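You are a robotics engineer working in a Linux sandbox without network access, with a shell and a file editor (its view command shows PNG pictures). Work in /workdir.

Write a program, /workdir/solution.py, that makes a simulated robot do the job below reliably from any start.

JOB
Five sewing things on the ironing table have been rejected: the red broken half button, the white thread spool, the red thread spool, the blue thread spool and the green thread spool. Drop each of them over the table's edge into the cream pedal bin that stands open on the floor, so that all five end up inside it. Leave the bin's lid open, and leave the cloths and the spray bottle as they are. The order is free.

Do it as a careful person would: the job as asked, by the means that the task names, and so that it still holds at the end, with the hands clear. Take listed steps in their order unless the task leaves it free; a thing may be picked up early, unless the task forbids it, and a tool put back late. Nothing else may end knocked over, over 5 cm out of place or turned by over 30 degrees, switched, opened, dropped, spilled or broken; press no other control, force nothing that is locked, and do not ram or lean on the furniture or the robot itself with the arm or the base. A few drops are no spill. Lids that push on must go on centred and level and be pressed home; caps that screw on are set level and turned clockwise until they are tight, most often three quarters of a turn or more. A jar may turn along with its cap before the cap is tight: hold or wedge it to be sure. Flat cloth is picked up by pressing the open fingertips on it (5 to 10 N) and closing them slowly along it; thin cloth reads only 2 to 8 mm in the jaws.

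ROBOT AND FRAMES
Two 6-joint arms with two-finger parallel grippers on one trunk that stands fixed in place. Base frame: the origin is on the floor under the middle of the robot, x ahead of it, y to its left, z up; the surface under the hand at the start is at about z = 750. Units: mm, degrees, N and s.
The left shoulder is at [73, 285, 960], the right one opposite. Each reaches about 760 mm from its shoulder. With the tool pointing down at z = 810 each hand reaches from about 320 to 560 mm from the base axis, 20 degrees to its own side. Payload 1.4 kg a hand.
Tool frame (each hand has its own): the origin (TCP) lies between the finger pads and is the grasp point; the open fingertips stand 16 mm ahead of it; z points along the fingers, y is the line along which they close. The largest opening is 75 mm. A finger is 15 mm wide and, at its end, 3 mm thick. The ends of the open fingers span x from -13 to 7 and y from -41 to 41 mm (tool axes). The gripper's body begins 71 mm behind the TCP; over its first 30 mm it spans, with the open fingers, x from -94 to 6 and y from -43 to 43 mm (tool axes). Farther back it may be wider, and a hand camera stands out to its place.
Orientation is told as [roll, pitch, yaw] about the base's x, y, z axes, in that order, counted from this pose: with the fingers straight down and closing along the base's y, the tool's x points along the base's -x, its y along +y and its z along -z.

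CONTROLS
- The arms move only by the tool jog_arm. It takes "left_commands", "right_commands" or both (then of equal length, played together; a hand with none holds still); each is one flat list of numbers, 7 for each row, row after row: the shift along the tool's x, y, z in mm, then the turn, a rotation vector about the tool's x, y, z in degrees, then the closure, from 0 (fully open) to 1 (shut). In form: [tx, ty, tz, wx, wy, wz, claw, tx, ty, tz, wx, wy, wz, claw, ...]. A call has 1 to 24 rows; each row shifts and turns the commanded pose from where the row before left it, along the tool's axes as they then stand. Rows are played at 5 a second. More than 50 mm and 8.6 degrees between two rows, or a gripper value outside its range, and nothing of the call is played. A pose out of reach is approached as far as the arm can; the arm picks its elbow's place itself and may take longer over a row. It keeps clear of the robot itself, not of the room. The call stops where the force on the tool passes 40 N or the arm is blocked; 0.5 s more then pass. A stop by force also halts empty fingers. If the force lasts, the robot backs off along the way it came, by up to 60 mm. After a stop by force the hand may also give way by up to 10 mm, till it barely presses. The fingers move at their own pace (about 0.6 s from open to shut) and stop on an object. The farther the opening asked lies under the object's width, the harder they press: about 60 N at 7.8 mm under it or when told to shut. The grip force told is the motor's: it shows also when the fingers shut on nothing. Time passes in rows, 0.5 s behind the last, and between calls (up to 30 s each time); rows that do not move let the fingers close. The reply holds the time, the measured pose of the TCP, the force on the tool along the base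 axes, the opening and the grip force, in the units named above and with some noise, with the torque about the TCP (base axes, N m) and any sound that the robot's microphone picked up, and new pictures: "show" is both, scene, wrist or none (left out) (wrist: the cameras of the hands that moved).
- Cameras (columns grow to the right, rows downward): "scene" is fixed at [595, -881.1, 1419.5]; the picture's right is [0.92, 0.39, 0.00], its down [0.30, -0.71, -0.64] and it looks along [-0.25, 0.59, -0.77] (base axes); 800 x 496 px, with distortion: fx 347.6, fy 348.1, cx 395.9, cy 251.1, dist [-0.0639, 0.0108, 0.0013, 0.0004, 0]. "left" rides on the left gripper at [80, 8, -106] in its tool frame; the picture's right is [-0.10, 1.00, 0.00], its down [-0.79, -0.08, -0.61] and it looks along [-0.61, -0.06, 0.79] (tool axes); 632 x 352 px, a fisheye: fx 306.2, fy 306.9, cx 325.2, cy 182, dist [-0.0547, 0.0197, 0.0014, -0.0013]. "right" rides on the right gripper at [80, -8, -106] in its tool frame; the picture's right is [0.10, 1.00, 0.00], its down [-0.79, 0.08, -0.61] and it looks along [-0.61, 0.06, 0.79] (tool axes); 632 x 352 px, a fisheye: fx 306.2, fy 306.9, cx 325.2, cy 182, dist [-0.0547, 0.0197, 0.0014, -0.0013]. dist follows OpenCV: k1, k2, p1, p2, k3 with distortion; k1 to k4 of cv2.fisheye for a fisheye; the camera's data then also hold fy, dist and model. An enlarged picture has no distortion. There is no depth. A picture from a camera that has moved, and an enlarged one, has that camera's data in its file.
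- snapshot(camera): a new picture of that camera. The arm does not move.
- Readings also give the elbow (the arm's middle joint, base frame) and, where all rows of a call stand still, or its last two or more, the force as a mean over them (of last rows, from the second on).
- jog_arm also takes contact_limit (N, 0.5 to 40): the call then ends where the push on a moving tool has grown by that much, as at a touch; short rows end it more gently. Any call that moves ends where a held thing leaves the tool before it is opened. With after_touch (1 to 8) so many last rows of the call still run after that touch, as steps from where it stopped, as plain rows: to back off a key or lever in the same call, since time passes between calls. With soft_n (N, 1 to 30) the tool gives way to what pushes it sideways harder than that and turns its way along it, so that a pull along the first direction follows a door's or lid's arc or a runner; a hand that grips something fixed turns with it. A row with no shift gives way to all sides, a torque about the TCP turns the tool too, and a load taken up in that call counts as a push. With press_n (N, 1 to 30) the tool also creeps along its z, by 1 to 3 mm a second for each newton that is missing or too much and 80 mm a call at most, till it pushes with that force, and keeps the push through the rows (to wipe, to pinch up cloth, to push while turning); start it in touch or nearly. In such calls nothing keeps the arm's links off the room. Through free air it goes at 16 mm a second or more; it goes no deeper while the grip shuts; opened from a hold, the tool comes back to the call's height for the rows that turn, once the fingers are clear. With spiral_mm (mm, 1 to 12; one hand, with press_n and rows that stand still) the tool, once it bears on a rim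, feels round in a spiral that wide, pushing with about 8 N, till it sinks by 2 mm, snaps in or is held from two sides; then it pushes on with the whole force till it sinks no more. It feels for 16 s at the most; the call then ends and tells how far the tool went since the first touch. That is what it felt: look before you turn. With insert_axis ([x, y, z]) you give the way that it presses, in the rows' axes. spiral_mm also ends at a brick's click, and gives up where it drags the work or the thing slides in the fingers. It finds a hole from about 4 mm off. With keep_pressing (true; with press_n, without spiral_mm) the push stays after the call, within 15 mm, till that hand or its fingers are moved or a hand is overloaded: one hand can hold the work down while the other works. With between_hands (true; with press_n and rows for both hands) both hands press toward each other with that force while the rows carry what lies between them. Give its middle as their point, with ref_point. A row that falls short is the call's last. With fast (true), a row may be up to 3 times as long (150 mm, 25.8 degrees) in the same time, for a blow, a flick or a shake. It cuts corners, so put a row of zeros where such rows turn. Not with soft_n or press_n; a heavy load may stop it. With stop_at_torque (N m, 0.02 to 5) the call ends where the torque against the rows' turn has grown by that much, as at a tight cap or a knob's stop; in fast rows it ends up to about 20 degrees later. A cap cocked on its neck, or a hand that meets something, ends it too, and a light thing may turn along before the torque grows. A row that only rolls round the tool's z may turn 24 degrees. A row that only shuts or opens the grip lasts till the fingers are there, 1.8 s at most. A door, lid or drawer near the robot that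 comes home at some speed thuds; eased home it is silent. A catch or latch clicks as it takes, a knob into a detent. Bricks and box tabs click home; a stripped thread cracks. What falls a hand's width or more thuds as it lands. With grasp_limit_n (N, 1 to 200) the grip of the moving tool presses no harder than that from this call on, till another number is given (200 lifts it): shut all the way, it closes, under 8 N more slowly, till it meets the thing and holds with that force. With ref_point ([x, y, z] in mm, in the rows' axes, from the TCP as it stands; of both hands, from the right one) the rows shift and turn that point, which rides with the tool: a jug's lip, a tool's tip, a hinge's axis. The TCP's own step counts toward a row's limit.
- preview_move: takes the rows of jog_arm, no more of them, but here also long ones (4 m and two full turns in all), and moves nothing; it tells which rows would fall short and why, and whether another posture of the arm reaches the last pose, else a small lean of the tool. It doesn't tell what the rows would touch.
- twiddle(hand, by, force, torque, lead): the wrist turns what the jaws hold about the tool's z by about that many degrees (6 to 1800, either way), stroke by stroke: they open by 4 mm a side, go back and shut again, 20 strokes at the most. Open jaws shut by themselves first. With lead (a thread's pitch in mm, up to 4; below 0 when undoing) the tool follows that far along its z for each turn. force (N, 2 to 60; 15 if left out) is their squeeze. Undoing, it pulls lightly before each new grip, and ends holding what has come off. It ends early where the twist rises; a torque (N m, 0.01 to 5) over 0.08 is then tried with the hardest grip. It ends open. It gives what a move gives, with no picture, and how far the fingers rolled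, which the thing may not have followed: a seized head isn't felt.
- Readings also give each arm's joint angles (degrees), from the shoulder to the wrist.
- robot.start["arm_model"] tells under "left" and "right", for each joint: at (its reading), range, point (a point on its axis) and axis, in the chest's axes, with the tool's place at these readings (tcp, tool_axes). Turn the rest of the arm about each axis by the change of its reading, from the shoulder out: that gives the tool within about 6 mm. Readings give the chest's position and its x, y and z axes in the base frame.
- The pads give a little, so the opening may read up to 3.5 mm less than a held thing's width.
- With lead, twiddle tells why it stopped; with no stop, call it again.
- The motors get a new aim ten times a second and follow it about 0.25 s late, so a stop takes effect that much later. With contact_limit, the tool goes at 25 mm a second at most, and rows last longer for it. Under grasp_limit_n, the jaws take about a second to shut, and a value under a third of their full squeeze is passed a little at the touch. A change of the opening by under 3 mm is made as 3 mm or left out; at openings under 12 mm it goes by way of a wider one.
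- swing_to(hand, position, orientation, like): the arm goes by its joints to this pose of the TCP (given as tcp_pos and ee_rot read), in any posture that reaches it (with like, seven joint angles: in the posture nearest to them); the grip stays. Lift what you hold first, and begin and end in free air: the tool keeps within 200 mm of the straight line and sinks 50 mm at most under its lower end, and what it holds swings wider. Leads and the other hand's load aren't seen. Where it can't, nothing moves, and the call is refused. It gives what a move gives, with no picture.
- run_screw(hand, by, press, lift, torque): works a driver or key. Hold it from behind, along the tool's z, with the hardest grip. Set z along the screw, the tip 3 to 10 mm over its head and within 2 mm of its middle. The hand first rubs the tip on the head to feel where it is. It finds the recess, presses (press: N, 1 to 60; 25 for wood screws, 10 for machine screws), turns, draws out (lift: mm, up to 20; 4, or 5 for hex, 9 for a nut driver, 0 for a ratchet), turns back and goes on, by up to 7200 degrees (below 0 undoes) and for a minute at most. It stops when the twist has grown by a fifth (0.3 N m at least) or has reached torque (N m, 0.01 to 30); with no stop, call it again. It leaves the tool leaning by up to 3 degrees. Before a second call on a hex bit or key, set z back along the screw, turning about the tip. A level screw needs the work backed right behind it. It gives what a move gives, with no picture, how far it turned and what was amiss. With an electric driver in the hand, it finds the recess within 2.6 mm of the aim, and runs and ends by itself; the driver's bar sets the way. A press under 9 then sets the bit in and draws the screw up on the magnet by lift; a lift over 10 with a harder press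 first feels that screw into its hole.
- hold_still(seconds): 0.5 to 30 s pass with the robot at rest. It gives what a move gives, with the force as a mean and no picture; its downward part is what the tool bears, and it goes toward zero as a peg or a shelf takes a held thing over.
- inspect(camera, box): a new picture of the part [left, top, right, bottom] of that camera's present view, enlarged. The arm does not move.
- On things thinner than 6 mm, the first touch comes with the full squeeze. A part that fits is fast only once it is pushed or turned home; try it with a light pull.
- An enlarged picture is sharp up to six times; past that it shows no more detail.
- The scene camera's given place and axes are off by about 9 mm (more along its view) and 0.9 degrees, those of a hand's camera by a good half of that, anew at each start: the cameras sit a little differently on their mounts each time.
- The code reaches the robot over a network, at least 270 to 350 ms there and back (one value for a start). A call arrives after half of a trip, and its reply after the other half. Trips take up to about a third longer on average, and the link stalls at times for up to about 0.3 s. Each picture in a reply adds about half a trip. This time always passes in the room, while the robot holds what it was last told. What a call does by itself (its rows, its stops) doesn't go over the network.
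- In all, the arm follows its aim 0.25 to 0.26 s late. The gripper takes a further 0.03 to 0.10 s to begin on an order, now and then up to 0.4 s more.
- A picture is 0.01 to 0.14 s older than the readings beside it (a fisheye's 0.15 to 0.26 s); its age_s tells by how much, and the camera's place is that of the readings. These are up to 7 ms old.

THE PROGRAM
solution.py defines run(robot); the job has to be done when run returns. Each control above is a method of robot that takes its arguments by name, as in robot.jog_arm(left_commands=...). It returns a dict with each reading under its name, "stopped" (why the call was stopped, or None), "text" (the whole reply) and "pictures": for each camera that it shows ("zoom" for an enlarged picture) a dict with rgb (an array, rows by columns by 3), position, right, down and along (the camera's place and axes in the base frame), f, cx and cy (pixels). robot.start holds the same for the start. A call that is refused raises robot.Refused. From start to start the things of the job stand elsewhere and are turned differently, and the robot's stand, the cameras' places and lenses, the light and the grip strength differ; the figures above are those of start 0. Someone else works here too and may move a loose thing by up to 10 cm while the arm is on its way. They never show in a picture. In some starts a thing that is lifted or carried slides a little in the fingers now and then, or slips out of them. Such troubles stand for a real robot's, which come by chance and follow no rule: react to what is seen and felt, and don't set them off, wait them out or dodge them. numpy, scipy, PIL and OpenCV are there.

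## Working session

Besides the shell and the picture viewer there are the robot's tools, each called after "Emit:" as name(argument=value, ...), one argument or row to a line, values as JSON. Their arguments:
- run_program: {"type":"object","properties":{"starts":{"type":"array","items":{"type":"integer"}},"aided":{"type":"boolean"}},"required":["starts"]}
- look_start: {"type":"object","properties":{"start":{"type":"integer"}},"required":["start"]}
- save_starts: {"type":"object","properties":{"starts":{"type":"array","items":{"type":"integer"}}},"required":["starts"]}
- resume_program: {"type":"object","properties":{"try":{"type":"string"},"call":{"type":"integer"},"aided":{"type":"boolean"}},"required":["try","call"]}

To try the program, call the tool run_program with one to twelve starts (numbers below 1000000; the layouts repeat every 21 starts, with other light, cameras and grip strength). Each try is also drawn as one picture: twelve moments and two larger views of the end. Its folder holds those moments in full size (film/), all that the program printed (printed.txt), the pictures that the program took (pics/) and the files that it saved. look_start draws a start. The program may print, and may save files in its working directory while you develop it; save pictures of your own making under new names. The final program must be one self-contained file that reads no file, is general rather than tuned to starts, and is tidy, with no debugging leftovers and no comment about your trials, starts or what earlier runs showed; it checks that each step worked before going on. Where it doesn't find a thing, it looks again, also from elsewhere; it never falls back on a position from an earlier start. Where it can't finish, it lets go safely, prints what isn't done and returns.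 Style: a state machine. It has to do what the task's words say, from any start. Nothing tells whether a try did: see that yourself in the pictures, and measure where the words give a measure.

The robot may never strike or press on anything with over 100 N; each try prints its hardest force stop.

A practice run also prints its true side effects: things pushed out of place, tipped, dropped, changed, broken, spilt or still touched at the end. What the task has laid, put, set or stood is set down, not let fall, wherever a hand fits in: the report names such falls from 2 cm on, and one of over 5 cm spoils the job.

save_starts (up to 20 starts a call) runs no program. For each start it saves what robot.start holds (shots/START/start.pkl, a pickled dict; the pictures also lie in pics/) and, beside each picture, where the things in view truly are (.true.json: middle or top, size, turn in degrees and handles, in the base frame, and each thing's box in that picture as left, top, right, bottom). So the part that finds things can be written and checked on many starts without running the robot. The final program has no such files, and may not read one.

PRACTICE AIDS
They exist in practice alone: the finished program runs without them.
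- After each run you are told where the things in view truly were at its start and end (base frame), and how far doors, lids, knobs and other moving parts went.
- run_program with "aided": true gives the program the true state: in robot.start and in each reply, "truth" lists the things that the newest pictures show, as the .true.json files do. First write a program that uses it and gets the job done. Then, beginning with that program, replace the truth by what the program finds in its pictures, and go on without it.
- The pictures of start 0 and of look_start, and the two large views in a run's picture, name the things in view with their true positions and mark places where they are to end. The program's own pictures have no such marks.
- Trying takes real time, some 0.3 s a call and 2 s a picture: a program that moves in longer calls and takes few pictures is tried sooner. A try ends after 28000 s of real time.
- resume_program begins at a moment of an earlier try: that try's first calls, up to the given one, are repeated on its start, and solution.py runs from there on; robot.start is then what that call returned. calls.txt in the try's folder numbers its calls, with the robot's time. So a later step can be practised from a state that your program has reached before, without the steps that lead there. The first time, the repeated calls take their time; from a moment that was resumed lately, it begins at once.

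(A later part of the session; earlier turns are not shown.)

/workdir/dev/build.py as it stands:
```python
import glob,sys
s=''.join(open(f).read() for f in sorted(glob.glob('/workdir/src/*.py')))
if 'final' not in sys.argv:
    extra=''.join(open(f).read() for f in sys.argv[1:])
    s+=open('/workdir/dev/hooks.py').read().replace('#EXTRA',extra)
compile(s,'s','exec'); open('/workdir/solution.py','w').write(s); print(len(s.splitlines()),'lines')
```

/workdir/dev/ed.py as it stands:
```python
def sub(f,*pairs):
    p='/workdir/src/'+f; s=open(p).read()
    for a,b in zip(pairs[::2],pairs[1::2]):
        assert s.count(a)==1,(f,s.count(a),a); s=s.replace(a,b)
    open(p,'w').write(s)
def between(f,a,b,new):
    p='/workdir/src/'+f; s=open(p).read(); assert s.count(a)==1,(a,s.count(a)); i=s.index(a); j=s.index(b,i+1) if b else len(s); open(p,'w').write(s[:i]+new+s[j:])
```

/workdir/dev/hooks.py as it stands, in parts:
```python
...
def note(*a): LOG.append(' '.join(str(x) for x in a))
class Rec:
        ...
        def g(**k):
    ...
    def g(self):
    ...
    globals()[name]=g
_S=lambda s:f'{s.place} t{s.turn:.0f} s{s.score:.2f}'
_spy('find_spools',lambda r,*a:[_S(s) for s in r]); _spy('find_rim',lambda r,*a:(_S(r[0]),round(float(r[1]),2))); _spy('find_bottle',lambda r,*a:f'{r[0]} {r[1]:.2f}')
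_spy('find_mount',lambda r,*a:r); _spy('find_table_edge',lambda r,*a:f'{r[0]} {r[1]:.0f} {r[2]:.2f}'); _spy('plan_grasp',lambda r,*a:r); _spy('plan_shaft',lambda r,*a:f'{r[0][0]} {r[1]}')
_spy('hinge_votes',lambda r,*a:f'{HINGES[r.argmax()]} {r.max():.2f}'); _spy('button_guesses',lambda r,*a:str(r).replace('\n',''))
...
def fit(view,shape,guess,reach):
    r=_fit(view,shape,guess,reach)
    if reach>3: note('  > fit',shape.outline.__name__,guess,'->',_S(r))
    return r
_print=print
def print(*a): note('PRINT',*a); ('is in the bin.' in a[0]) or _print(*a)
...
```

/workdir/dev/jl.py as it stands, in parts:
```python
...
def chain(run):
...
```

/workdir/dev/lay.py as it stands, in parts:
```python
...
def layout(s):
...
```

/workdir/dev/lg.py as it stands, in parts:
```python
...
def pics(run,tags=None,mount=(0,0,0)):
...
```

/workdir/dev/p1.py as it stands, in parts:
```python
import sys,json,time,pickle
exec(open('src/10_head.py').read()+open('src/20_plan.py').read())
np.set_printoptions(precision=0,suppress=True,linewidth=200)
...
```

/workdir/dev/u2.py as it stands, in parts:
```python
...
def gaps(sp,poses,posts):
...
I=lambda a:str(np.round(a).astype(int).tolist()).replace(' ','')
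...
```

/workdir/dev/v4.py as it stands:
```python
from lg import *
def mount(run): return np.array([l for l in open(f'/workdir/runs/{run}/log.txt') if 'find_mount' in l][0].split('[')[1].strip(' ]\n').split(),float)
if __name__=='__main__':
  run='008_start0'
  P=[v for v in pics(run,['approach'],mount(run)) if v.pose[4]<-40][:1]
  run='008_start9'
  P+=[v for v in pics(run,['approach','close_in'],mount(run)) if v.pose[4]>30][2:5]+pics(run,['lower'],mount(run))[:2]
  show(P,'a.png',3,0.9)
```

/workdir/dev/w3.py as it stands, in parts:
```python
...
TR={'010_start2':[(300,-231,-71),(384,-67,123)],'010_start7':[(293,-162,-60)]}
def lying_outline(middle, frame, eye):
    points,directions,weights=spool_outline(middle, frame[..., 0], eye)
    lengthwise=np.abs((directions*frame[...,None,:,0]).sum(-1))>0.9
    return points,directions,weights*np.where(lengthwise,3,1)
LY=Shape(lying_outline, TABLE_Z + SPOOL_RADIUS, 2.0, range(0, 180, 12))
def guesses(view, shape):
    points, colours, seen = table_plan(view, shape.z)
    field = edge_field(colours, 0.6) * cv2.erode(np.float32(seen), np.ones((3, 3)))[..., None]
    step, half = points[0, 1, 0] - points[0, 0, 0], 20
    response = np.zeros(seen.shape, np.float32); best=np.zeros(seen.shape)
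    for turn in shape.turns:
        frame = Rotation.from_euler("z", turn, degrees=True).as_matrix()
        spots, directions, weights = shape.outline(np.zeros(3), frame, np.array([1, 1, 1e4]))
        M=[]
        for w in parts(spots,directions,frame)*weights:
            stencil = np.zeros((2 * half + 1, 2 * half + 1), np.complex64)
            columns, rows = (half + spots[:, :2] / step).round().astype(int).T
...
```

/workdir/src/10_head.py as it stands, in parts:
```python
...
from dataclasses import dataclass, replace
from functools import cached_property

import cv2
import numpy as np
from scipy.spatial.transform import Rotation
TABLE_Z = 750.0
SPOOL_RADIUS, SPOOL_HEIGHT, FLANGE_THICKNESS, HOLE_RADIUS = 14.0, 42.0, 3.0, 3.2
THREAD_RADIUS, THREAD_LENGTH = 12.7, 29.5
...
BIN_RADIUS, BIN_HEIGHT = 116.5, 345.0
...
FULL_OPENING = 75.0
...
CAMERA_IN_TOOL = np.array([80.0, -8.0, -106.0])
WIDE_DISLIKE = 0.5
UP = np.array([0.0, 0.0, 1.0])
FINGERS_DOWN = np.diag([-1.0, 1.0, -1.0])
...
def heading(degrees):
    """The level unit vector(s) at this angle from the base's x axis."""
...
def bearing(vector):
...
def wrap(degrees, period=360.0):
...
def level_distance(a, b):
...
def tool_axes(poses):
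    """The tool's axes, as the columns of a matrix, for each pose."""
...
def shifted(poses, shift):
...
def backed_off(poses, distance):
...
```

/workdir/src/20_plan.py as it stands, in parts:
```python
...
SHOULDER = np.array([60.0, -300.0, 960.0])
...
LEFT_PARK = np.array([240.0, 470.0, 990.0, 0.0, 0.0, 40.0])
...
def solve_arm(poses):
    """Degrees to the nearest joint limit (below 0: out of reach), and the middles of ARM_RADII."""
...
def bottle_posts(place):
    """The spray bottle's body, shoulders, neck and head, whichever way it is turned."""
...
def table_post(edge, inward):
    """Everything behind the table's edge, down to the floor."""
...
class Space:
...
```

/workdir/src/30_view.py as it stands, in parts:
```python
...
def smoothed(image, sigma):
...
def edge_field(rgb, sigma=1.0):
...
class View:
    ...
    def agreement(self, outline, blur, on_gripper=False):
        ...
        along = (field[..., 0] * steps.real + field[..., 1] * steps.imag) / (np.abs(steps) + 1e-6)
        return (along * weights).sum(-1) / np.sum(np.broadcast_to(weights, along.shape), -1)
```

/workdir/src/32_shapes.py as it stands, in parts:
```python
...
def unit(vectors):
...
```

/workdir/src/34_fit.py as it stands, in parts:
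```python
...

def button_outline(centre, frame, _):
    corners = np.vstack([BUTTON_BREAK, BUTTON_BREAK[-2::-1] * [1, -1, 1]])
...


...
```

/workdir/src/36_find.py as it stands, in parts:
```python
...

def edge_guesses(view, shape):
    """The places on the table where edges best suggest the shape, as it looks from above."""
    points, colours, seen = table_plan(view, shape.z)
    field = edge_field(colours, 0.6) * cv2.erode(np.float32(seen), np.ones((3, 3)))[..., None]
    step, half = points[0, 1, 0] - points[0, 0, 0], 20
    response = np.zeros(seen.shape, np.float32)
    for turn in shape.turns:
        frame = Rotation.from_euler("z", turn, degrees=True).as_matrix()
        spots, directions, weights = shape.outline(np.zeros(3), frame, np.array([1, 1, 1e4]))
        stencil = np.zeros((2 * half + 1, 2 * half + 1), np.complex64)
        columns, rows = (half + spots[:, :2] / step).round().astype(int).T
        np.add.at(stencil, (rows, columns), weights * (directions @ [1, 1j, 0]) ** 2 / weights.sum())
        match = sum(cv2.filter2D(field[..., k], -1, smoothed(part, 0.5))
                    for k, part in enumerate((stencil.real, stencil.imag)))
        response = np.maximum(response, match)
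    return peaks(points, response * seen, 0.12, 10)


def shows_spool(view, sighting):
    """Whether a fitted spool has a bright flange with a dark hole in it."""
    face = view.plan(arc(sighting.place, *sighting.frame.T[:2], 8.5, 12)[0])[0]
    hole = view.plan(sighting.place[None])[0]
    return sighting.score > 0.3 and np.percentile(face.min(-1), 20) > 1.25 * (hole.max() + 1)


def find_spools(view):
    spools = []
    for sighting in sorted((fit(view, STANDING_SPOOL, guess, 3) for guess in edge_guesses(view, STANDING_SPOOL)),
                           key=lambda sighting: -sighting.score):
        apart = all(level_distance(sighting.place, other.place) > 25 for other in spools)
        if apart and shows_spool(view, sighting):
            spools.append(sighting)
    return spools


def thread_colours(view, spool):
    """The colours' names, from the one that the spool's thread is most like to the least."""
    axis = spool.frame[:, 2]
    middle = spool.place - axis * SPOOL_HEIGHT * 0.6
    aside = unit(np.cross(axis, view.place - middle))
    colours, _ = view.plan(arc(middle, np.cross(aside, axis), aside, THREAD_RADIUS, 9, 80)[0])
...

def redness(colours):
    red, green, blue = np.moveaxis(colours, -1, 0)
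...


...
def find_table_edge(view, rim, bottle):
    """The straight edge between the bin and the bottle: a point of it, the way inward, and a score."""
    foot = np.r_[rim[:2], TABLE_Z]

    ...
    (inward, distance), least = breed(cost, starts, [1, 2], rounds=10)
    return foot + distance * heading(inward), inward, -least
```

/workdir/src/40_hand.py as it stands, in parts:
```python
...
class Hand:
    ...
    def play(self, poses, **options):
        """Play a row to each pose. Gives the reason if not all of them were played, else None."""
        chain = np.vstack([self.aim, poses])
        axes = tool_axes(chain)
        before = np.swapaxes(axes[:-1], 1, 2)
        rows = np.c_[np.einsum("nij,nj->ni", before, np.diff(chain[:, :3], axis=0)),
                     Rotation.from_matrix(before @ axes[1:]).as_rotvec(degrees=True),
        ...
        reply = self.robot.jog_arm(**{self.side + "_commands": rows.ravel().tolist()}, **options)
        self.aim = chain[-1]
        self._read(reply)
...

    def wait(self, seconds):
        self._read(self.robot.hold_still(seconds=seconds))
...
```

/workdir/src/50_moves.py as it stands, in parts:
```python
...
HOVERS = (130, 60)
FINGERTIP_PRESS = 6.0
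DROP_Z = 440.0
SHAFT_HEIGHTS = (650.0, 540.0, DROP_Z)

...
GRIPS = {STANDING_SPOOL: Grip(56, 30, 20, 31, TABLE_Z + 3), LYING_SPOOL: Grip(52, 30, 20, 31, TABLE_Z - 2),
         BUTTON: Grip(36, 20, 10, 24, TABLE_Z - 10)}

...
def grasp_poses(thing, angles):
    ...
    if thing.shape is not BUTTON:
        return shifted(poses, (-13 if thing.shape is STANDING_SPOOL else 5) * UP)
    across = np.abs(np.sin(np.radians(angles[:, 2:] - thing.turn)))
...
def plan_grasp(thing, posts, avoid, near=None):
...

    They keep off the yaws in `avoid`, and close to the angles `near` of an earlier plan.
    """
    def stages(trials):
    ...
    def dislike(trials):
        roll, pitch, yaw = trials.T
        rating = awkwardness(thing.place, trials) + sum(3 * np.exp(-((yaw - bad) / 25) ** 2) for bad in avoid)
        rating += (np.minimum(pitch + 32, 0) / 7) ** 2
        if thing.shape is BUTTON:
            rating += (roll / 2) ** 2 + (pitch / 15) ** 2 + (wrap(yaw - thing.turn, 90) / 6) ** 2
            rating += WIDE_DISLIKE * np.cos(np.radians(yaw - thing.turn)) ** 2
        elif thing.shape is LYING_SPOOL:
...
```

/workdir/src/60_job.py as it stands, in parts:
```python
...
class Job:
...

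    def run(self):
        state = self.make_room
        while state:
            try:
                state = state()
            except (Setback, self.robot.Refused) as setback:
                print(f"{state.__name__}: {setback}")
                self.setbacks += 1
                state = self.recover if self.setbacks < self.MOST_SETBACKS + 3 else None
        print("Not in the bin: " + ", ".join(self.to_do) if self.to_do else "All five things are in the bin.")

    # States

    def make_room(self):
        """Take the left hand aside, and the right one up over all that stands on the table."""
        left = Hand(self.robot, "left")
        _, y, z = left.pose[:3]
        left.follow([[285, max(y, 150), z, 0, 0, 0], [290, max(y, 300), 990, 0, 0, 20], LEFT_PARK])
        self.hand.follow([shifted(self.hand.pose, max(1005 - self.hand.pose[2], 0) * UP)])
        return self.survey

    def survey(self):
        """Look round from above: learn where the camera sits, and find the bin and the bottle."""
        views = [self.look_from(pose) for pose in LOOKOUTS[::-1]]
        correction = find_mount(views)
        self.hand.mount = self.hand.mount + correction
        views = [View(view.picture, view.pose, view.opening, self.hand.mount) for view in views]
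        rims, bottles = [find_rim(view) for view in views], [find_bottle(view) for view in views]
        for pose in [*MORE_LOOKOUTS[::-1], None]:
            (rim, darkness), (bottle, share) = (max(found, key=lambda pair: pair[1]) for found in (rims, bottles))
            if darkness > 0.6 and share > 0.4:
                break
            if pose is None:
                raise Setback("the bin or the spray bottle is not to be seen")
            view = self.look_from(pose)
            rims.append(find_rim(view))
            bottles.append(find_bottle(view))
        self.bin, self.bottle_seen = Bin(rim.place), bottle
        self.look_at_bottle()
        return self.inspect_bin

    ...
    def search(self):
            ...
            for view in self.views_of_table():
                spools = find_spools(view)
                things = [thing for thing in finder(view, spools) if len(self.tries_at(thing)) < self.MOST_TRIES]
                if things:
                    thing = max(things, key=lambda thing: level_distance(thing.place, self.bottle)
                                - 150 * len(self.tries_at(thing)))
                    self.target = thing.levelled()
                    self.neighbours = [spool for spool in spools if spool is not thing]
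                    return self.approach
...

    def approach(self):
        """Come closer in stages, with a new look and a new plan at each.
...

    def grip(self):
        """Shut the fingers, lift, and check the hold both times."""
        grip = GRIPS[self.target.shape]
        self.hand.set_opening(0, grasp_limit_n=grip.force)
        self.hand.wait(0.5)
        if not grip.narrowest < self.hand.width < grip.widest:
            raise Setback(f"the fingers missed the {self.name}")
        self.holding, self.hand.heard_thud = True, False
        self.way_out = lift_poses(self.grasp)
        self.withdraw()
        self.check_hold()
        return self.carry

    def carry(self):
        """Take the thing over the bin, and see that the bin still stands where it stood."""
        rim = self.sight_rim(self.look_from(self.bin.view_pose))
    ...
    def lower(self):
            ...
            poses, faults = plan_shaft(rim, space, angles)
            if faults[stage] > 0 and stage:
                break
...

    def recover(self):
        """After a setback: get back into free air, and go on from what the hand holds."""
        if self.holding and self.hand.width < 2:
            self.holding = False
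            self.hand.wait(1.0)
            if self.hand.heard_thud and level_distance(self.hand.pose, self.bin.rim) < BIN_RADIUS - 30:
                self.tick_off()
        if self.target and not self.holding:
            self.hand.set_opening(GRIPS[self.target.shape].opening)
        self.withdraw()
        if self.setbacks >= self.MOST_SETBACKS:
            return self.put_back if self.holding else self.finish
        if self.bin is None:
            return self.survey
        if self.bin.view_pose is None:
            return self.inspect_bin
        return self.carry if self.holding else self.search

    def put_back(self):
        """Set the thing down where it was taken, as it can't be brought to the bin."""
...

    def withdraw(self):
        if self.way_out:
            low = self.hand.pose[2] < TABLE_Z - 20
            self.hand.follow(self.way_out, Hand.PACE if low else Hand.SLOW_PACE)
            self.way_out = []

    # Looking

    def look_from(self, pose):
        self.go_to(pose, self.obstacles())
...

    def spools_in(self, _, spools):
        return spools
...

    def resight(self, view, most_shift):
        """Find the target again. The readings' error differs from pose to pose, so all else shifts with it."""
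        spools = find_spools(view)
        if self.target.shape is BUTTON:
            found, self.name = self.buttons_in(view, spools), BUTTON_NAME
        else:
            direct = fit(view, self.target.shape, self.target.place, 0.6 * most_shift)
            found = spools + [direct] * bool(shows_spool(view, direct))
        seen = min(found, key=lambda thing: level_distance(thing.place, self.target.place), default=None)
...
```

```bash
cd /workdir/dev; cp -r ../src /tmp/src_before; cat > /tmp/e.py <<'EOF'
from ed import *
sub('10_head.py','WIDE_DISLIKE = 0.5\n','')
sub('30_view.py','''        return (along * weights).sum(-1) / np.sum(np.broadcast_to(weights, along.shape), -1)
''','''        return (along * weights).sum(-1) / weights.sum(-1)
''')
between('32_shapes.py','def lying_outline','def button_outline','''def lying_outline(middle, frame, eye):
    """The thread's sides count threefold, so that they weigh as much as the flanges' many edges."""
    points, directions, weights = spool_outline(middle, frame[..., 0], eye)
    lengthwise = np.abs((directions * frame[..., None, :, 0]).sum(-1)) > 0.9
    return points, directions, np.where(lengthwise, 3, 1) * weights


def in_four_parts(outline, middle, frame):
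    """A lying spool's outline with four rows of weights: for its two sides and for its two ends."""
    points, directions, weights = outline
    x, y, _ = ((points - middle) @ frame).T
    side = np.abs(directions @ frame[:, 0]) > 0.9
    return points, directions, weights * [side & (y > 0), side & (y < 0), ~side & (x > 0), ~side & (x < 0)]


''')
between('36_find.py','def edge_guesses','def redness','''def edge_guesses(view, shape):
    """The places on the table where edges best suggest a spool, as it looks from above."""
    points, colours, seen = table_plan(view, shape.z)
    field = edge_field(colours, 0.6) * cv2.erode(np.float32(seen), np.ones((3, 3)))[..., None]
    step, half = points[0, 1, 0] - points[0, 0, 0], 20

    def match(spots, directions, weights):
        stencil = np.zeros((2 * half + 1, 2 * half + 1), np.complex64)
        columns, rows = (half + spots[:, :2] / step).round().astype(int).T
        np.add.at(stencil, (rows, columns), weights * (directions @ [1, 1j, 0]) ** 2 / weights.sum())
        return sum(cv2.filter2D(field[..., k], -1, smoothed(part, shape.step / 3))
                   for k, part in enumerate((stencil.real, stencil.imag)))

    response = np.zeros(seen.shape, np.float32)
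    for turn in shape.turns:
        frame = Rotation.from_euler("z", turn, degrees=True).as_matrix()
        outline = shape.outline(np.zeros(3), frame, np.array([1, 1, 1e4]))
        spots, directions, parts = in_four_parts(outline, 0, frame) if shape is LYING_SPOOL else outline
        worst_part = np.min([match(spots, directions, weights) for weights in np.atleast_2d(parts)], axis=0)
        response = np.maximum(response, worst_part)
    return peaks(points, response * seen, 0.07, 10)


def shows_spool(view, spool):
    """Whether a fit is a spool: lying, with all its sides there; standing, with a hole in a bright flange."""
    if spool.shape is LYING_SPOOL:
        parts = in_four_parts(lying_outline(spool.place, spool.frame, view.place), spool.place, spool.frame)
        return spool.score > 0.42 and view.agreement(parts, 1).min() > 0.25
    face = view.plan(arc(spool.place, *spool.frame.T[:2], 8.5, 12)[0])[0]
    hole = view.plan(spool.place[None])[0]
    return spool.score > 0.3 and np.percentile(face.min(-1), 20) > 1.25 * (hole.max() + 1)


def spool_middle(spool):
    """The middle of a sighted spool, and its axis."""
    if spool.shape is LYING_SPOOL:
        return spool.place, spool.frame[:, 0]
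    return spool.place - spool.frame[:, 2] * SPOOL_HEIGHT / 2, spool.frame[:, 2]


def find_spools(view, fits=()):
    """The spools in view, standing or lying. Of fits that cover each other, the best one counts."""
    fits = [*fits] + [fit(view, shape, guess, 2 * shape.step)
                      for shape in (STANDING_SPOOL, LYING_SPOOL) for guess in edge_guesses(view, shape)]
    spools = []
    for spool in sorted(fits, key=lambda spool: -spool.score):
        ray = unit(spool_middle(spool)[0] - view.place)
        apart = all(np.linalg.norm(np.cross(spool_middle(other)[0] - view.place, ray)) > 22 for other in spools)
        if apart and shows_spool(view, spool):
            spools.append(spool)
    return spools


def thread_colours(view, spool):
    """The colours' names, from the one that the spool's thread is most like to the least."""
    middle, axis = spool_middle(spool)
    middle = middle - 4 * axis * np.sign((view.place - middle) @ axis)
    aside = unit(np.cross(axis, view.place - middle))
    colours, _ = view.plan(arc(middle, np.cross(aside, axis), aside, THREAD_RADIUS, 9, 80)[0])
    red, green, blue = np.log(np.median(colours, axis=0) + 5)
    likeness = {"white": 0.2, "red": red - max(green, blue) - 0.3, "green": green - max(red, blue) + 0.1,
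                "blue": blue - max(red, green) + 0.1}
    return sorted(likeness, key=likeness.get, reverse=True)


''')
EOF
python /tmp/e.py; cat > w4.py <<'EOF'
from lg import *
from v4 import mount
from lay import layout
runs=['010_start2','010_start7','009_start0','009_start14','009_start19','009_start7','008_start9','010_start10'][int(sys.argv[1])::2]
for run in runs:
    P=[p for p in pics(run,['lying','search','approach','survey'],mount(run)) if p.cam=='right']
    P=[p for p in P if p.tag=='lying']+[p for p in P if p.tag!='lying'][:30]
    n=0;t0=time.time();miss=0
    for v in P:
        T=[t for t in (v.truth or {}).get('right',{}).get('things',[])] if isinstance(v.truth,dict) else []
        F=find_spools(v); n+=sum(f.shape is STANDING_SPOOL for f in F)
        if v.tag=='lying' or any(f.shape is LYING_SPOOL for f in F):
            print(v.name,' '.join('%s(%d,%d,%d t%d)%.2f%s'%('L' if f.shape is LYING_SPOOL else 'S',*f.place,f.turn,f.score,thread_colours(v,f)[0][0]) for f in F),flush=True)
    print(run,len(P),n,(time.time()-t0)/len(P))
EOF
export OMP_NUM_THREADS=1; python w4.py 0 > /tmp/a & python w4.py 1 > /tmp/b; wait; cat /tmp/a /tmp/b
```

```text
s2 165 lying 
s2 181 lying S(266,-330,794 t0)0.68g S(394,-308,792 t0)0.38r
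s2 183 lying S(263,-332,805 t0)0.63w S(382,-309,805 t0)0.58r
s2 185 lying S(264,-322,803 t0)0.58g S(383,-299,804 t0)0.56r
s2 187 lying S(378,-291,802 t-4)0.58r
s2 189 lying S(262,-317,802 t0)0.60g
s2 191 lying S(268,-323,800 t1)0.69w S(387,-302,803 t0)0.62r
s2 193 lying S(382,-306,808 t0)0.61r S(265,-328,805 t0)0.60w
s2 195 lying S(265,-334,798 t0)0.60g S(392,-308,790 t0)0.35r
s2 197 lying S(262,-336,801 t0)0.62g S(382,-314,802 t0)0.56r
s2 199 lying S(265,-329,797 t0)0.68g S(388,-306,796 t0)0.63r
s2 201 lying S(386,-300,798 t0)0.64r
s2 203 lying 
s2 205 lying 
s2 207 lying 
010_start2 44 93 0.48114401643926447
009_start0 20 32 0.46378334760665896
009_start19 30 19 0.4551299969355265
008_start9 30 41 0.45056947867075603
s7 211 lying S(341,-261,787 t0)0.52r
s7 227 lying S(314,-334,796 t0)0.66w S(342,-243,793 t0)0.66r S(323,-387,796 t0)0.58g
s7 229 lying S(307,-334,806 t0)0.67w S(314,-385,808 t0)0.66g S(336,-244,798 t0)0.54r
s7 231 lying S(303,-334,809 t-1)0.66w S(312,-384,808 t0)0.63g S(331,-247,799 t0)0.63r
s7 233 lying S(328,-250,804 t0)0.61r
s7 235 lying S(326,-246,806 t2)0.62r S(300,-332,809 t0)0.62w S(309,-382,809 t0)0.60g
s7 237 lying S(307,-340,801 t0)0.62w S(333,-251,797 t0)0.60r
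s7 239 lying S(305,-332,809 t0)0.66w S(313,-382,810 t0)0.65g S(333,-244,800 t0)0.62r
s7 241 lying S(314,-387,807 t0)0.64g S(308,-335,802 t0)0.61w S(340,-241,791 t0)0.52r
s7 243 lying S(317,-384,807 t0)0.63g S(310,-333,805 t0)0.62w S(343,-239,793 t0)0.51r
s7 245 lying S(323,-391,797 t1)0.75w S(313,-338,796 t0)0.66w S(341,-240,783 t0)0.49r
s7 247 lying S(336,-245,799 t-1)0.69r S(320,-384,801 t0)0.67g S(311,-333,801 t0)0.64w
s7 249 lying 
s7 251 lying 
s7 253 lying 
010_start7 45 112 0.4762323962317573
009_start14 20 39 0.4597130656242371
009_start7 25 43 0.46084764480590823
010_start10 30 82 0.4632137139638265Traceback (most recent call last):
  File "/tmp/e.py", line 1, in <module>
    from ed import *
ModuleNotFoundError: No module named 'ed'
```

```bash
cd /workdir/dev; export PYTHONPATH=/workdir/dev OMP_NUM_THREADS=1; python /tmp/e.py && { python w4.py 0 > /tmp/a & python w4.py 1 > /tmp/b; wait; cat /tmp/a /tmp/b; }
```

```text
Traceback (most recent call last):
  File "/tmp/e.py", line 6, in <module>
    between('32_shapes.py','def lying_outline','def button_outline','''def lying_outline(middle, frame, eye):
    ~~~~~~~^^^^^^^^^^^^^^^^^^^^^^^^^^^^^^^^^^^^^^^^^^^^^^^^^^^^^^^^^^^^^^^^^^^^^^^^^^^^^^^^^^^^^^^^^^^^^^^^^^
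  File "/workdir/dev/ed.py", line 7, in between
    p='/workdir/src/'+f; s=open(p).read(); assert s.count(a)==1,(a,s.count(a)); i=s.index(a); j=s.index(b,i+1) if b else len(s); open(p,'w').write(s[:i]+new+s[j:])
                                                  ^^^^^^^^^^^^^
AssertionError: ('def lying_outline', 0)
```

```bash
cd /workdir/dev; cp /tmp/src_before/* ../src/; cat > ed.py <<'EOF'
import glob
def _find(a):
    F=[(p,open(p).read()) for p in sorted(glob.glob('/workdir/src/*.py'))]
    hits=[(p,s) for p,s in F if a in s]
    assert len(hits)==1 and hits[0][1].count(a)==1,(a,[(p,s.count(a)) for p,s in hits]); return hits[0]
def sub(f,*pairs):
    for a,b in zip(pairs[::2],pairs[1::2]):
        p,s=_find(a); open(p,'w').write(s.replace(a,b))
def between(f,a,b,new):
    p,s=_find(a); i=s.index(a); j=s.index(b,i+1) if b else len(s); open(p,'w').write(s[:i]+new+s[j:])
EOF
export PYTHONPATH=/workdir/dev OMP_NUM_THREADS=1; python /tmp/e.py && { python w4.py 0 > /tmp/a & python w4.py 1 > /tmp/b; wait; cat /tmp/a /tmp/b; }
```

```text
Traceback (most recent call last):
Traceback (most recent call last):
  File "/workdir/dev/w4.py", line 1, in <module>
    from lg import *
  File "/workdir/dev/lg.py", line 1, in <module>
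    import pickle,sys,cv2,numpy as np,glob,os,time,json
  File "/workdir/dev/w4.py", line 1, in <module>
    from lg import *
ModuleNotFoundError: No module named 'cv2'
  File "/workdir/dev/lg.py", line 1, in <module>
    import pickle,sys,cv2,numpy as np,glob,os,time,json
ModuleNotFoundError: No module named 'cv2'
```

```bash
cd /workdir/dev; export OMP_NUM_THREADS=1; python w4.py 0 > /tmp/a & python w4.py 1 > /tmp/b; wait; cat /tmp/a /tmp/b
```

```text
s2 165 lying L(389,-56,766 t34)0.54b
s2 181 lying S(266,-330,794 t0)0.68g L(301,-233,766 t20)0.68w L(382,-67,769 t33)0.47b S(394,-308,792 t0)0.38r
s2 183 lying S(263,-332,805 t0)0.63w S(382,-309,805 t0)0.58r L(301,-230,763 t20)0.53w
s2 185 lying S(264,-322,803 t0)0.58g L(297,-225,773 t20)0.58w S(383,-299,804 t0)0.56r
s2 187 lying L(295,-217,770 t20)0.58w S(378,-291,802 t-4)0.58r L(385,-42,764 t134)0.50b
s2 189 lying S(262,-317,802 t0)0.60g L(295,-221,773 t19)0.59w
s2 191 lying S(268,-323,800 t1)0.69w S(387,-302,803 t0)0.62r L(305,-219,757 t19)0.53w L(385,-57,767 t33)0.50b
s2 193 lying S(382,-306,808 t0)0.61r S(265,-328,805 t0)0.60w L(380,-69,774 t36)0.44b
s2 195 lying S(265,-334,798 t0)0.60g L(304,-228,755 t20)0.47w S(392,-308,790 t0)0.35r
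s2 197 lying S(262,-336,801 t0)0.62g S(382,-314,802 t0)0.56r
s2 199 lying S(265,-329,797 t0)0.68g S(388,-306,796 t0)0.63r L(299,-230,766 t21)0.58w
s2 201 lying S(386,-300,798 t0)0.64r L(299,-226,768 t20)0.64w L(380,-61,770 t33)0.51b
s2 203 lying L(379,-55,766 t33)0.50b
s2 205 lying 
s2 207 lying 
s2 167 search S(264,-332,804 t0)0.62w S(381,-309,807 t-1)0.58r S(322,-271,801 t0)0.57w L(376,-75,777 t35)0.43b
s2 169 approach S(322,-264,799 t2)0.68w S(266,-322,801 t0)0.65g S(386,-301,799 t0)0.62r L(385,-58,763 t34)0.49b
s2 171 approach S(265,-323,798 t0)0.66g S(322,-265,796 t0)0.63w S(388,-303,793 t0)0.62r L(384,-58,763 t34)0.55b
010_start2 44 93 2.172717560421337
009_start0 20 32 2.053711009025574
009_start19 30 19 2.046328369776408
008_start9 30 41 2.123449277877808
s7 211 lying S(341,-261,787 t0)0.52r
s7 227 lying S(314,-334,796 t0)0.66w S(342,-243,793 t0)0.66r S(323,-387,796 t0)0.58g L(291,-157,767 t29)0.49b
s7 229 lying S(307,-334,806 t0)0.67w S(314,-385,808 t0)0.66g S(336,-244,798 t0)0.54r L(285,-166,780 t33)0.44b
s7 231 lying S(303,-334,809 t-1)0.66w S(312,-384,808 t0)0.63g S(331,-247,799 t0)0.63r L(297,-151,731 t29)0.57b L(265,-173,741 t133)0.53w
s7 233 lying S(328,-250,804 t0)0.61r L(297,-163,739 t30)0.60b
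s7 235 lying S(326,-246,806 t2)0.62r S(300,-332,809 t0)0.62w L(294,-162,744 t29)0.61b S(309,-382,809 t0)0.60g
s7 237 lying S(307,-340,801 t0)0.62w S(333,-251,797 t0)0.60r L(293,-154,742 t26)0.51b
s7 239 lying S(305,-332,809 t0)0.66w S(313,-382,810 t0)0.65g S(333,-244,800 t0)0.62r
s7 241 lying S(314,-387,807 t0)0.64g S(308,-335,802 t0)0.61w S(340,-241,791 t0)0.52r L(284,-170,782 t30)0.47b
s7 243 lying S(317,-384,807 t0)0.63g S(310,-333,805 t0)0.62w S(343,-239,793 t0)0.51r
s7 245 lying S(323,-391,797 t1)0.75w S(313,-338,796 t0)0.66w S(341,-240,783 t0)0.49r
s7 247 lying S(336,-245,799 t-1)0.69r S(320,-384,801 t0)0.67g S(311,-333,801 t0)0.64w L(294,-152,744 t29)0.62b
s7 249 lying 
s7 251 lying 
s7 253 lying 
010_start7 45 112 2.16294444931878
009_start14 20 39 2.0488081216812133
009_start7 25 43 2.0430922508239746
010_start10 30 82 2.1413829644521076
```

```bash
cd /workdir/dev; cat > edit.py <<'EOF'
from ed import *
sub('', '''        apart = all(np.linalg.norm(np.cross(spool_middle(other)[0] - view.place, ray)) > 22 for other in spools)
        if apart and shows_spool(view, spool):
''','''        gaps = [np.linalg.norm(np.cross(spool_middle(other)[0] - view.place, ray)) for other in spools]
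        if min(gaps, default=np.inf) > (40 if spool.shape is LYING_SPOOL else 22) and shows_spool(view, spool):
''',
'''         BUTTON: Grip(36, 20, 10, 24, TABLE_Z - 10)}''','''         BUTTON: Grip(36, 20, 10, 22.5, TABLE_Z - 10)}''',
'FINGERTIP_PRESS = 6.0\n','FINGERTIP_PRESS = 6.0\nGENTLE_GRIP = 7.0\n',
'(-13 if thing.shape is STANDING_SPOOL else 5)','(-13 if thing.shape is STANDING_SPOOL else 7)',
'''        rating = awkwardness(thing.place, trials) + sum(3 * np.exp(-((yaw - bad) / 25) ** 2) for bad in avoid)
        rating += (np.minimum(pitch + 32, 0) / 7) ** 2
''','''        rating = awkwardness(thing.place, trials) + (np.minimum(pitch + 32, 0) / 7) ** 2
        rating += sum(3 * np.exp(-(wrap(yaw - bad, 180) / 25) ** 2) for bad in avoid)
''',
'WIDE_DISLIKE * np.cos(np.radians(yaw - thing.turn)) ** 2','5 * np.sin(np.radians(yaw - thing.turn)) ** 2',
'''    They keep off the yaws in `avoid`, and close to the angles `near` of an earlier plan.
''','''    They keep off the yaws in `avoid`, and close to the angles `near` of an earlier plan. The button
    is best taken across its full diameter, as its round side can wedge it out of the other grip.
''')
between('', '    def run(self):\n        state = self.make_room','    def approach(self):','''    def run(self):
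        state = self.make_room
        while state:
            try:
                state = state()
            except (Setback, self.robot.Refused) as setback:
                print(f"{state.__name__}: {setback}")
                self.setbacks += 1
                state = self.recover if self.setbacks < self.MOST_SETBACKS + 3 else None
        print("Not in the bin: " + ", ".join(self.to_do) if self.to_do else "All five things are in the bin.")

    # States

    def make_room(self):
        """Take the left hand aside, and the right one up over all that stands on the table."""
        left = Hand(self.robot, "left")
        _, y, z = left.pose[:3]
        left.follow([[285, max(y, 150), z, 0, 0, 0], [290, max(y, 300), 990, 0, 0, 20], LEFT_PARK])
        self.hand.follow([shifted(self.hand.pose, max(1005 - self.hand.pose[2], 0) * UP)])
        return self.survey

    def survey(self):
        """Look round from above: learn where the camera sits, and find the bin and the bottle."""
        views = [self.look_from(pose) for pose in LOOKOUTS[::-1]]
        if not self.hand.mount.any():
            self.hand.mount = find_mount(views)
            views = [View(view.picture, view.pose, view.opening, self.hand.mount) for view in views]
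        rim = bottle = None
        darkness = share = 0.0
        for count, view in enumerate(chain(views, map(self.look_from, MORE_LOOKOUTS[::-1])), 1):
            rim, darkness = max((rim, darkness), find_rim(view), key=itemgetter(1))
            bottle, share = max((bottle, share), find_bottle(view), key=itemgetter(1))
            if count >= len(views) and darkness > 0.6 and share > 0.4:
                self.bin, self.bottle_seen = Bin(rim.place), bottle
                self.look_at_bottle()
                return self.inspect_bin
        raise Setback("the bin or the spray bottle is not to be seen")

    def inspect_bin(self):
        """From above the bin, find its rim, the side its lid stands on, and the table's edge beside it."""
        rim, votes, edges = self.bin.rim, 0, []
        self.bin.view_pose = None
        for turn in (-145, -90, -120, -60):
            pose = plan_bin_view(rim, bearing(self.bottle - rim) + turn, self.obstacles())
            view = self.look_from(pose)
            rim = self.sight_rim(view)
            votes = votes + hinge_votes(view, rim)
            edges.append(find_table_edge(view, rim, self.bottle))
            table, score = max(edges, key=itemgetter(1))
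            if len(edges) > 1 and score > 0.22:
                self.bin = Bin(rim, pose, HINGES[votes.argmax()], table)
                return self.lower if self.holding else self.search
        raise Setback("the table's edge is not to be seen")

    def search(self):
        """Find the next thing: a spool if there is one, else the button."""
        self.hand.opening = FULL_OPENING
        for for_button in sorted({name == BUTTON_NAME for name in self.to_do}):
            for view in self.views_of_table():
                spools = find_spools(view)
                things = [thing for thing in (self.find_buttons(view) if for_button else spools)
                          if len(self.tries_at(thing)) < self.MOST_TRIES]
                if things:
                    thing = max(things, key=lambda thing: level_distance(thing.place, self.bottle)
                                - 150 * len(self.tries_at(thing)))
                    self.target = thing.levelled()
                    self.neighbours = [spool for spool in spools if spool is not thing]
                    return self.approach
        return self.finish

''')
sub('','''    """The straight edge between the bin and the bottle: a point of it, the way inward, and a score."""''',
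'''    """The table, behind the straight edge between the bin and the bottle, and that edge's score."""''',
'return foot + distance * heading(inward), inward, -least','return table_post(foot + distance * heading(inward), inward), -least',
'from functools import cached_property\n','from functools import cached_property\nfrom itertools import chain\nfrom operator import itemgetter\n',
'''        chain = np.vstack([self.aim, poses])
        axes = tool_axes(chain)''','''        aims = np.vstack([self.aim, poses])
        axes = tool_axes(aims)''','np.diff(chain[:, :3], axis=0)','np.diff(aims[:, :3], axis=0)','self.aim = chain[-1]','self.aim = aims[-1]')
between('','    def grip(self):','    def carry(self):','''    def grip(self):
        """Shut the fingers, gently at first, then lift, and check the hold at each step."""
        grip = GRIPS[self.target.shape]
        for force in (GENTLE_GRIP, grip.force):
            if self.hand.shut(force) < grip.narrowest:
                raise Setback(f"the fingers missed the {self.name}")
        if self.hand.width > grip.widest:
            raise Setback(f"the fingers caught more than the {self.name}")
        self.holding, self.hand.heard_thud = True, False
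        self.way_out = lift_poses(self.grasp)
        self.withdraw()
        self.check_hold()
        return self.carry

''')
sub('','''    def wait(self, seconds):''','''    def shut(self, force):
        """Shut the fingers with this force, and give their width once they stand still."""
        self.set_opening(0, grasp_limit_n=force)
        for _ in range(8):
            before = self.width
            self.wait(0.5)
            if before - self.width < 0.5:
                break
        return self.width

    def wait(self, seconds):''',
'if faults[stage] > 0 and stage:','if faults[stage] > 0:')
between('','    def recover(self):','    def put_back(self):','''    def recover(self):
        """After a setback: get back into free air, and go on from what the hand holds."""
        if self.holding and self.hand.shut(GRIPS[self.target.shape].force) < 2:
            self.holding = False
            if self.hand.heard_thud and level_distance(self.hand.pose, self.bin.rim) < BIN_RADIUS - 30:
                self.tick_off()
        if self.target and not self.holding:
            self.hand.set_opening(GRIPS[self.target.shape].opening)
        self.withdraw()
        if self.setbacks >= self.MOST_SETBACKS:
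            return self.put_back if self.holding else self.finish
        if self.bin is None or self.bin.view_pose is None:
            return self.survey
        return self.carry if self.holding else self.search

''')
between('','    def withdraw(self):','    # Looking','''    def withdraw(self):
        """Go back up the way out, from the height that the hand is at."""
        if self.way_out:
            height = self.hand.pose[2]
            path = [pose for pose in self.way_out[:-1] if pose[2] > height] + self.way_out[-1:]
            self.hand.follow(path, Hand.PACE if height < TABLE_Z - 20 else Hand.SLOW_PACE)
            self.way_out = []

''')
between('','    def spools_in(self','    def resight(self','''    def find_buttons(self, view):
        """The button's sighting in a list, which is empty if no likely spot turns out to be it."""
        for guess in button_guesses(view):
            sighting = fit(self.hand.zoom(view, guess), BUTTON, guess, 6)
            if sighting.score > 0.45:
                return [sighting]
        return []

    def sight_rim(self, view):
        rim, darkness = find_rim(view)
        if darkness < 0.4 or rim.score < 0.2:
            self.bin.view_pose = None
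            raise Setback("the bin's rim is not to be seen")
        return rim.place

''')
sub('','''        spools = find_spools(view)
        if self.target.shape is BUTTON:
            found, self.name = self.buttons_in(view, spools), BUTTON_NAME
        else:
            direct = fit(view, self.target.shape, self.target.place, 0.6 * most_shift)
            found = spools + [direct] * bool(shows_spool(view, direct))
''','''        if self.target.shape is BUTTON:
            spools, found, self.name = find_spools(view), self.find_buttons(view), BUTTON_NAME
        else:
            spools = found = find_spools(view, [fit(view, self.target.shape, self.target.place, 0.6 * most_shift)])
''')
EOF
python edit.py; sed -i "s/_spy('find_table_edge',lambda r,\*a:f'{r\[0\]} {r\[1\]:.0f} {r\[2\]:.2f}')/_spy('find_table_edge',lambda r,*a:f'{r[0].place} {r[0].turn:.0f} {r[1]:.2f}')/; s/^_S=lambda s:f'/_S=lambda s:f'{s.shape.outline.__name__[0]}/; s/if reach>3:/if reach>4:/" hooks.py; grep -n "find_table_edge\|^_S\|reach>" hooks.py | cut -c1-200
```

```text
32:_S=lambda s:f'{s.shape.outline.__name__[0]}{s.place} t{s.turn:.0f} s{s.score:.2f}'
34:_spy('find_mount',lambda r,*a:r); _spy('find_table_edge',lambda r,*a:f'{r[0].place} {r[0].turn:.0f} {r[1]:.2f}'); _spy('plan_grasp',lambda r,*a:r); _spy('plan_shaft',lambda r,*a:f'{r[0][0]} {r[1]}'
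39:    if reach>4: note('  > fit',shape.outline.__name__,guess,'->',_S(r))
```

```bash
cd /workdir/dev; cat > w5.py <<'EOF'
from lay import *
from u2b import gaps,I
for s in range(21):
    T=layout(s); bp=bottle_posts(T['bottle'])
    q=Sighting(BUTTON,np.r_[T['button'][:2],753],T['apex']); a=plan_grasp(q,bp,[]); g=grasp_poses(q,a[None])[0]
    P=np.array([backed_off(g,d) for d in(0,30,60,130)])
    print(s,I(T['button'][:2]),I(a),'rel',I(wrap(a[2]-q.turn,180)),'gap %d'%gaps(Space([],36),P,bp),'room %d'%solve_arm(P)[0].min(),end=' | ' if s%2==0 else '\n')
EOF
sed -n 1,7p u2.py > u2b.py; python w5.py
```

```text
0 [440,-132] [0,0,56] rel 0 gap 124 room 13 | 1 [436,-160] [0,0,42] rel 0 gap 147 room 15
2 [395,-165] [0,0,43] rel 0 gap 152 room 21 | 3 [282,-16] [0,0,11] rel 0 gap 204 room 22
4 [495,-109] [0,-5,50] rel 0 gap 138 room 7 | 5 [410,-18] [0,-2,22] rel 0 gap 206 room 7
6 [413,-40] [0,0,100] rel 0 gap 242 room 12 | 7 [329,-94] [0,0,-45] rel 0 gap 234 room 26
8 [396,-151] [0,0,-3] rel 0 gap 144 room 20 | 9 [265,-162] [0,2,-41] rel 0 gap 133 room 29
10 [361,-57] [0,0,-32] rel 0 gap 200 room 21 | 11 [248,-154] [0,0,-63] rel 0 gap 136 room 23
12 [350,-15] [0,0,38] rel 0 gap 252 room 13 | 13 [421,-82] [0,0,91] rel 0 gap 129 room 14
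14 [361,-224] [0,0,22] rel 0 gap 156 room 26 | 15 [282,-284] [0,0,94] rel 0 gap 68 room 23
16 [314,-144] [0,0,108] rel 0 gap 90 room 29 | 17 [417,35] [1,1,-52] rel 0 gap 205 room 6
18 [324,-101] [0,0,122] rel 0 gap 162 room 27 | 19 [378,190] [0,-26,77] rel -1 gap 171 room 6
20 [414,-181] [0,0,-66] rel 0 gap 70 room 24 | 
```

```bash
cd /workdir/dev; cat > ex_lying.py <<'EOF'
_run=Job.run
def _experiment(self):
    self.make_room(); self.survey(); res=[]
    def attempt(last):
        state=self.search
        try:
            while state.__name__ not in(last,'finish'): state=state()
            return state.__name__
        except Setback as e:
            note('SETBACK',e); self.recover(); return str(e)[:28]
    self.to_do=[BUTTON_NAME]
    for k in range(3):
        self.tries=[]; n=len(self.robot.log)
        r=attempt('carry'); res.append(f'{r} w{self.hand.width} {len(self.robot.log)-n}')
        if self.holding:
            self.grasp[5]-=20*np.sign(self.grasp[5]-bearing(self.grasp[:3]-SHOULDER)); self.put_back()
    _print(res)
    self.to_do=list(SPOOL_NAMES.values())
    for k in range(3):
        self.tries=[Try(s) for s in getattr(self,'done',[]) for _ in range(5)]; r=attempt('carry')
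        if self.holding:
            self.done=getattr(self,'done',[])+[self.target.place]
            self.robot.tag='tip'; g=shifted(self.grasp,6*UP); g[4]+=38*(1 if g[4]<-5 else -1)
            try: self.hand.follow([shifted(g,50*UP),g])
            except Setback: pass
            self.hand.set_opening(70); self.hand.wait(1); self.holding=False; self.hand.follow([shifted(self.hand.pose,70*UP)])
    self.tries=[]; self.to_do.append(BUTTON_NAME); note('REAL JOB')
    Job.make_room=Job.inspect_bin
    _run(self)
Job.run=_experiment
EOF
python build.py ex_lying.py
```

```text
1360 lines
```

Emit:
run_program(
  starts=[6,8,12],
  aided=true,
)

```text
start 6: the program ran to its end; ended at 184 s after 93 calls; force stops 1, the hardest at 40 N; side effects: none; picture: runs/011_start6/film.png
truly, at the start (base frame, mm): thread spool middle [438.0, -289.0, 771.0], turned 17.0 degrees; pedal bin middle [282.0, -612.0, 172.0], turned 143.0 degrees; thread spool middle [576.0, -145.0, 771.0], turned -17.0 degrees; thread spool middle [477.0, -52.0, 771.0], turned 31.0 degrees; thread spool middle [513.0, -111.0, 771.0], turned 11.0 degrees; broken half button middle [413.0, -40.0, 752.0], turned -170.0 degrees; water spray bottle trigger middle [446.0, -467.0, 930.0], turned to -0.0 degrees (shut 0.0, open 20.0); water spray bottle middle [424.0, -445.0, 862.0], turned 135.0 degrees; yellow duster middle [505.0, -363.0, 753.0], its own corners [[509.0, -263.0, 753.0], [409.0, -358.0, 754.0], [500.0, -460.0, 753.0], [600.0, -365.0, 755.0]], 100% lying open
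truly, at the end (base frame, mm): thread spool middle [438.0, -289.0, 771.0], turned 17.0 degrees; pedal bin middle [282.0, -612.0, 172.0], turned 143.0 degrees; thread spool middle [576.0, -145.0, 771.0], turned -17.0 degrees; thread spool middle [362.0, -95.0, 764.0], turned 178.0 degrees; thread spool middle [522.0, -123.0, 771.0], turned 24.0 degrees; broken half button middle [412.0, -31.0, 752.0], turned 141.0 degrees; handkerchief middle [707.0, -248.0, 751.0], its own corners [[711.0, -68.0, 751.0], [537.0, -229.0, 752.0], [699.0, -411.0, 752.0], [874.0, -249.0, 751.0]], 100% lying open; yellow duster middle [505.0, -363.0, 753.0], its own corners [[509.0, -263.0, 753.0], [409.0, -358.0, 754.0], [500.0, -460.0, 753.0], [600.0, -365.0, 755.0]], 100% lying open; water spray bottle middle [424.0, -445.0, 862.0], turned 135.0 degrees; blue tray cloth middle [596.0, -474.0, 752.0], its own corners [[615.0, -359.0, 751.0], [606.0, -368.0, 752.0], [613.0, -368.0, 753.0], [619.0, -372.0, 753.0]], 26% lying open; water spray bottle trigger middle [446.0, -467.0, 930.0], turned to -0.0 degrees (shut 0.0, open 20.0)
truly, parts that move: water spray bottle trigger turns from 0 (shut) to 20 (open) degrees: -0 at the start, -0 to -0 on the way, -0 at the end
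['carry w20.8 23', 'carry w20.8 20', 'the thing is not where it wa w36.0 9']
Traceback (most recent call last):
  File "solution.py", line 1356, in run
    try: job.run()
         ~~~~~~~^^
  File "solution.py", line 1348, in _experiment
    self.hand.set_opening(70); self.hand.wait(1); self.holding=False; self.hand.follow([shifted(self.hand.pose,70*UP)])
                                                                      ~~~~~~~~~~~~~~~~^^^^^^^^^^^^^^^^^^^^^^^^^^^^^^^^^
  File "solution.py", line 727, in follow
    raise Setback(f"a move ended early: {trouble}")
<run_path>.Setback: a move ended early: stopped in row 3 (right hand): the force on the tool passed its limit at 40 N (the readings are from after the stop); the commanded pose is now the measured one

t 183.9 calls 94

start 8: the program ran to its end; ended at 220 s after 110 calls; force stops 0; side effects: none; picture: runs/011_start8/film.png
truly, at the start (base frame, mm): thread spool middle [346.0, -232.0, 771.0], turned -24.0 degrees; pedal bin middle [296.0, -607.0, 172.0], turned 35.0 degrees; thread spool middle [514.0, -118.0, 771.0], turned 90.0 degrees; thread spool middle [228.0, -206.0, 771.0], turned -41.0 degrees; thread spool middle [293.0, -194.0, 771.0], turned 137.0 degrees; broken half button middle [396.0, -151.0, 752.0], turned -93.0 degrees; water spray bottle trigger middle [411.0, -432.0, 930.0], turned to -0.0 degrees (shut 0.0, open 20.0); water spray bottle middle [389.0, -410.0, 862.0], turned 135.0 degrees; yellow duster middle [470.0, -328.0, 753.0], its own corners [[473.0, -227.0, 753.0], [374.0, -322.0, 754.0], [465.0, -425.0, 753.0], [565.0, -330.0, 755.0]], 100% lying open; blue tray cloth middle [560.0, -438.0, 752.0], its own corners [[579.0, -324.0, 751.0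], [571.0, -332.0, 752.0], [578.0, -333.0, 753.0], [583.0, -337.0, 753.0]], 26% lying open
truly, at the end (base frame, mm): thread spool middle [346.0, -232.0, 771.0], turned -24.0 degrees; pedal bin middle [296.0, -607.0, 172.0], turned 35.0 degrees; thread spool middle [466.0, -134.0, 764.0], turned 109.0 degrees; thread spool middle [228.0, -206.0, 771.0], turned -41.0 degrees; thread spool middle [293.0, -194.0, 771.0], turned 137.0 degrees; broken half button middle [400.0, -146.0, 752.0], turned -74.0 degrees; handkerchief middle [672.0, -213.0, 751.0], its own corners [[676.0, -33.0, 751.0], [502.0, -194.0, 752.0], [664.0, -375.0, 752.0], [838.0, -214.0, 751.0]], 100% lying open; yellow duster middle [470.0, -328.0, 753.0], its own corners [[473.0, -227.0, 753.0], [374.0, -322.0, 754.0], [465.0, -425.0, 753.0], [565.0, -330.0, 755.0]], 100% lying open; water spray bottle middle [389.0, -410.0, 862.0], turned 135.0 degrees; blue tray cloth middle [560.0, -438.0, 752.0], its own corners [[579.0, -324.0, 751.0], [571.0, -332.0, 752.0], [578.0, -333.0, 753.0], [583.0, -337.0, 753.0]], 26% lying open; water spray bottle trigger middle [411.0, -432.0, 930.0], turned to -0.0 degrees (shut 0.0, open 20.0)
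truly, parts that move: water spray bottle trigger turns from 0 (shut) to 20 (open) degrees: -0 at the start, -0 to -0 on the way, -0 at the end
['carry w20.7 23', 'carry w20.7 23', 'carry w20.7 23']
Traceback (most recent call last):
  File "solution.py", line 1356, in run
    try: job.run()
         ~~~~~~~^^
  File "solution.py", line 1348, in _experiment
    self.hand.set_opening(70); self.hand.wait(1); self.holding=False; self.hand.follow([shifted(self.hand.pose,70*UP)])
                                                                      ~~~~~~~~~~~~~~~~^^^^^^^^^^^^^^^^^^^^^^^^^^^^^^^^^
  File "solution.py", line 727, in follow
    raise Setback(f"a move ended early: {trouble}")
<run_path>.Setback: a move ended early: right hand out of reach, approached as far as the arm can

t 220.0 calls 111

start 12: the program ran to its end; ended at 685 s after 330 calls; force stops 0; side effects: none; picture: runs/011_start12/film.png
truly, at the start (base frame, mm): thread spool middle [374.0, -139.0, 771.0], turned 126.0 degrees; pedal bin middle [233.0, -643.0, 172.0], turned -23.0 degrees; thread spool middle [351.0, -295.0, 771.0], turned -30.0 degrees; thread spool middle [401.0, -46.0, 771.0], turned -143.0 degrees; thread spool middle [320.0, -58.0, 771.0], turned -100.0 degrees; broken half button middle [350.0, -15.0, 752.0], turned -52.0 degrees; water spray bottle trigger middle [375.0, -467.0, 930.0], turned to -0.0 degrees (shut 0.0, open 20.0); water spray bottle middle [354.0, -445.0, 862.0], turned 135.0 degrees; yellow duster middle [434.0, -363.0, 753.0], its own corners [[438.0, -263.0, 753.0], [339.0, -358.0, 754.0], [430.0, -460.0, 753.0], [529.0, -365.0, 755.0]], 100% lying open; blue tray cloth middle [525.0, -474.0, 752.0], its own corners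 [[544.0, -359.0, 751.0], [535.0, -368.0, 752.0], [542.0, -368.0, 753.0], [548.0, -372.0, 753.0]], 26% lying open
truly, at the end (base frame, mm): thread spool middle [260.0, -710.0, 38.0], turned -115.0 degrees; pedal bin middle [233.0, -643.0, 172.0], turned -23.0 degrees; thread spool middle [276.0, -569.0, 38.0], turned 37.0 degrees; thread spool middle [249.0, -678.0, 38.0], turned -94.0 degrees; thread spool middle [306.0, -700.0, 38.0], turned -131.0 degrees; broken half button middle [257.0, -660.0, 26.0], turned -33.0 degrees; water spray bottle trigger middle [375.0, -467.0, 930.0], turned to -0.0 degrees (shut 0.0, open 20.0); water spray bottle middle [354.0, -445.0, 862.0], turned 135.0 degrees; yellow duster middle [434.0, -363.0, 753.0], its own corners [[438.0, -263.0, 753.0], [339.0, -358.0, 754.0], [430.0, -460.0, 753.0], [529.0, -365.0, 755.0]], 100% lying open; blue tray cloth middle [525.0, -474.0, 752.0], its own corners [[544.0, -359.0, 751.0], [535.0, -368.0, 752.0], [542.0, -368.0, 753.0], [548.0, -372.0, 753.0]], 26% lying open
truly, parts that move: water spray bottle trigger turns from 0 (shut) to 20 (open) degrees: -0 at the start, -0 to -0 on the way, -0 at the end; pedal bin lid turns from 0 (shut) to 94 (open) degrees: 94 at the start, 94 to 94 on the way, 94 at the end; pedal turns from 0 (shut) to 6 (open) degrees: -0 at the start, -0 to -0 on the way, -0 at the end
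['the fingers caught more than w36.0 33', 'the red half button is not b w36.0 25', 'the thing is not where it wa w36.5 7']
grip: the fingers missed the blue thread spool
approach: the thing is not where it was seen
approach: the thing is not where it was seen
All five things are in the bin.
t 684.7 calls 331
```

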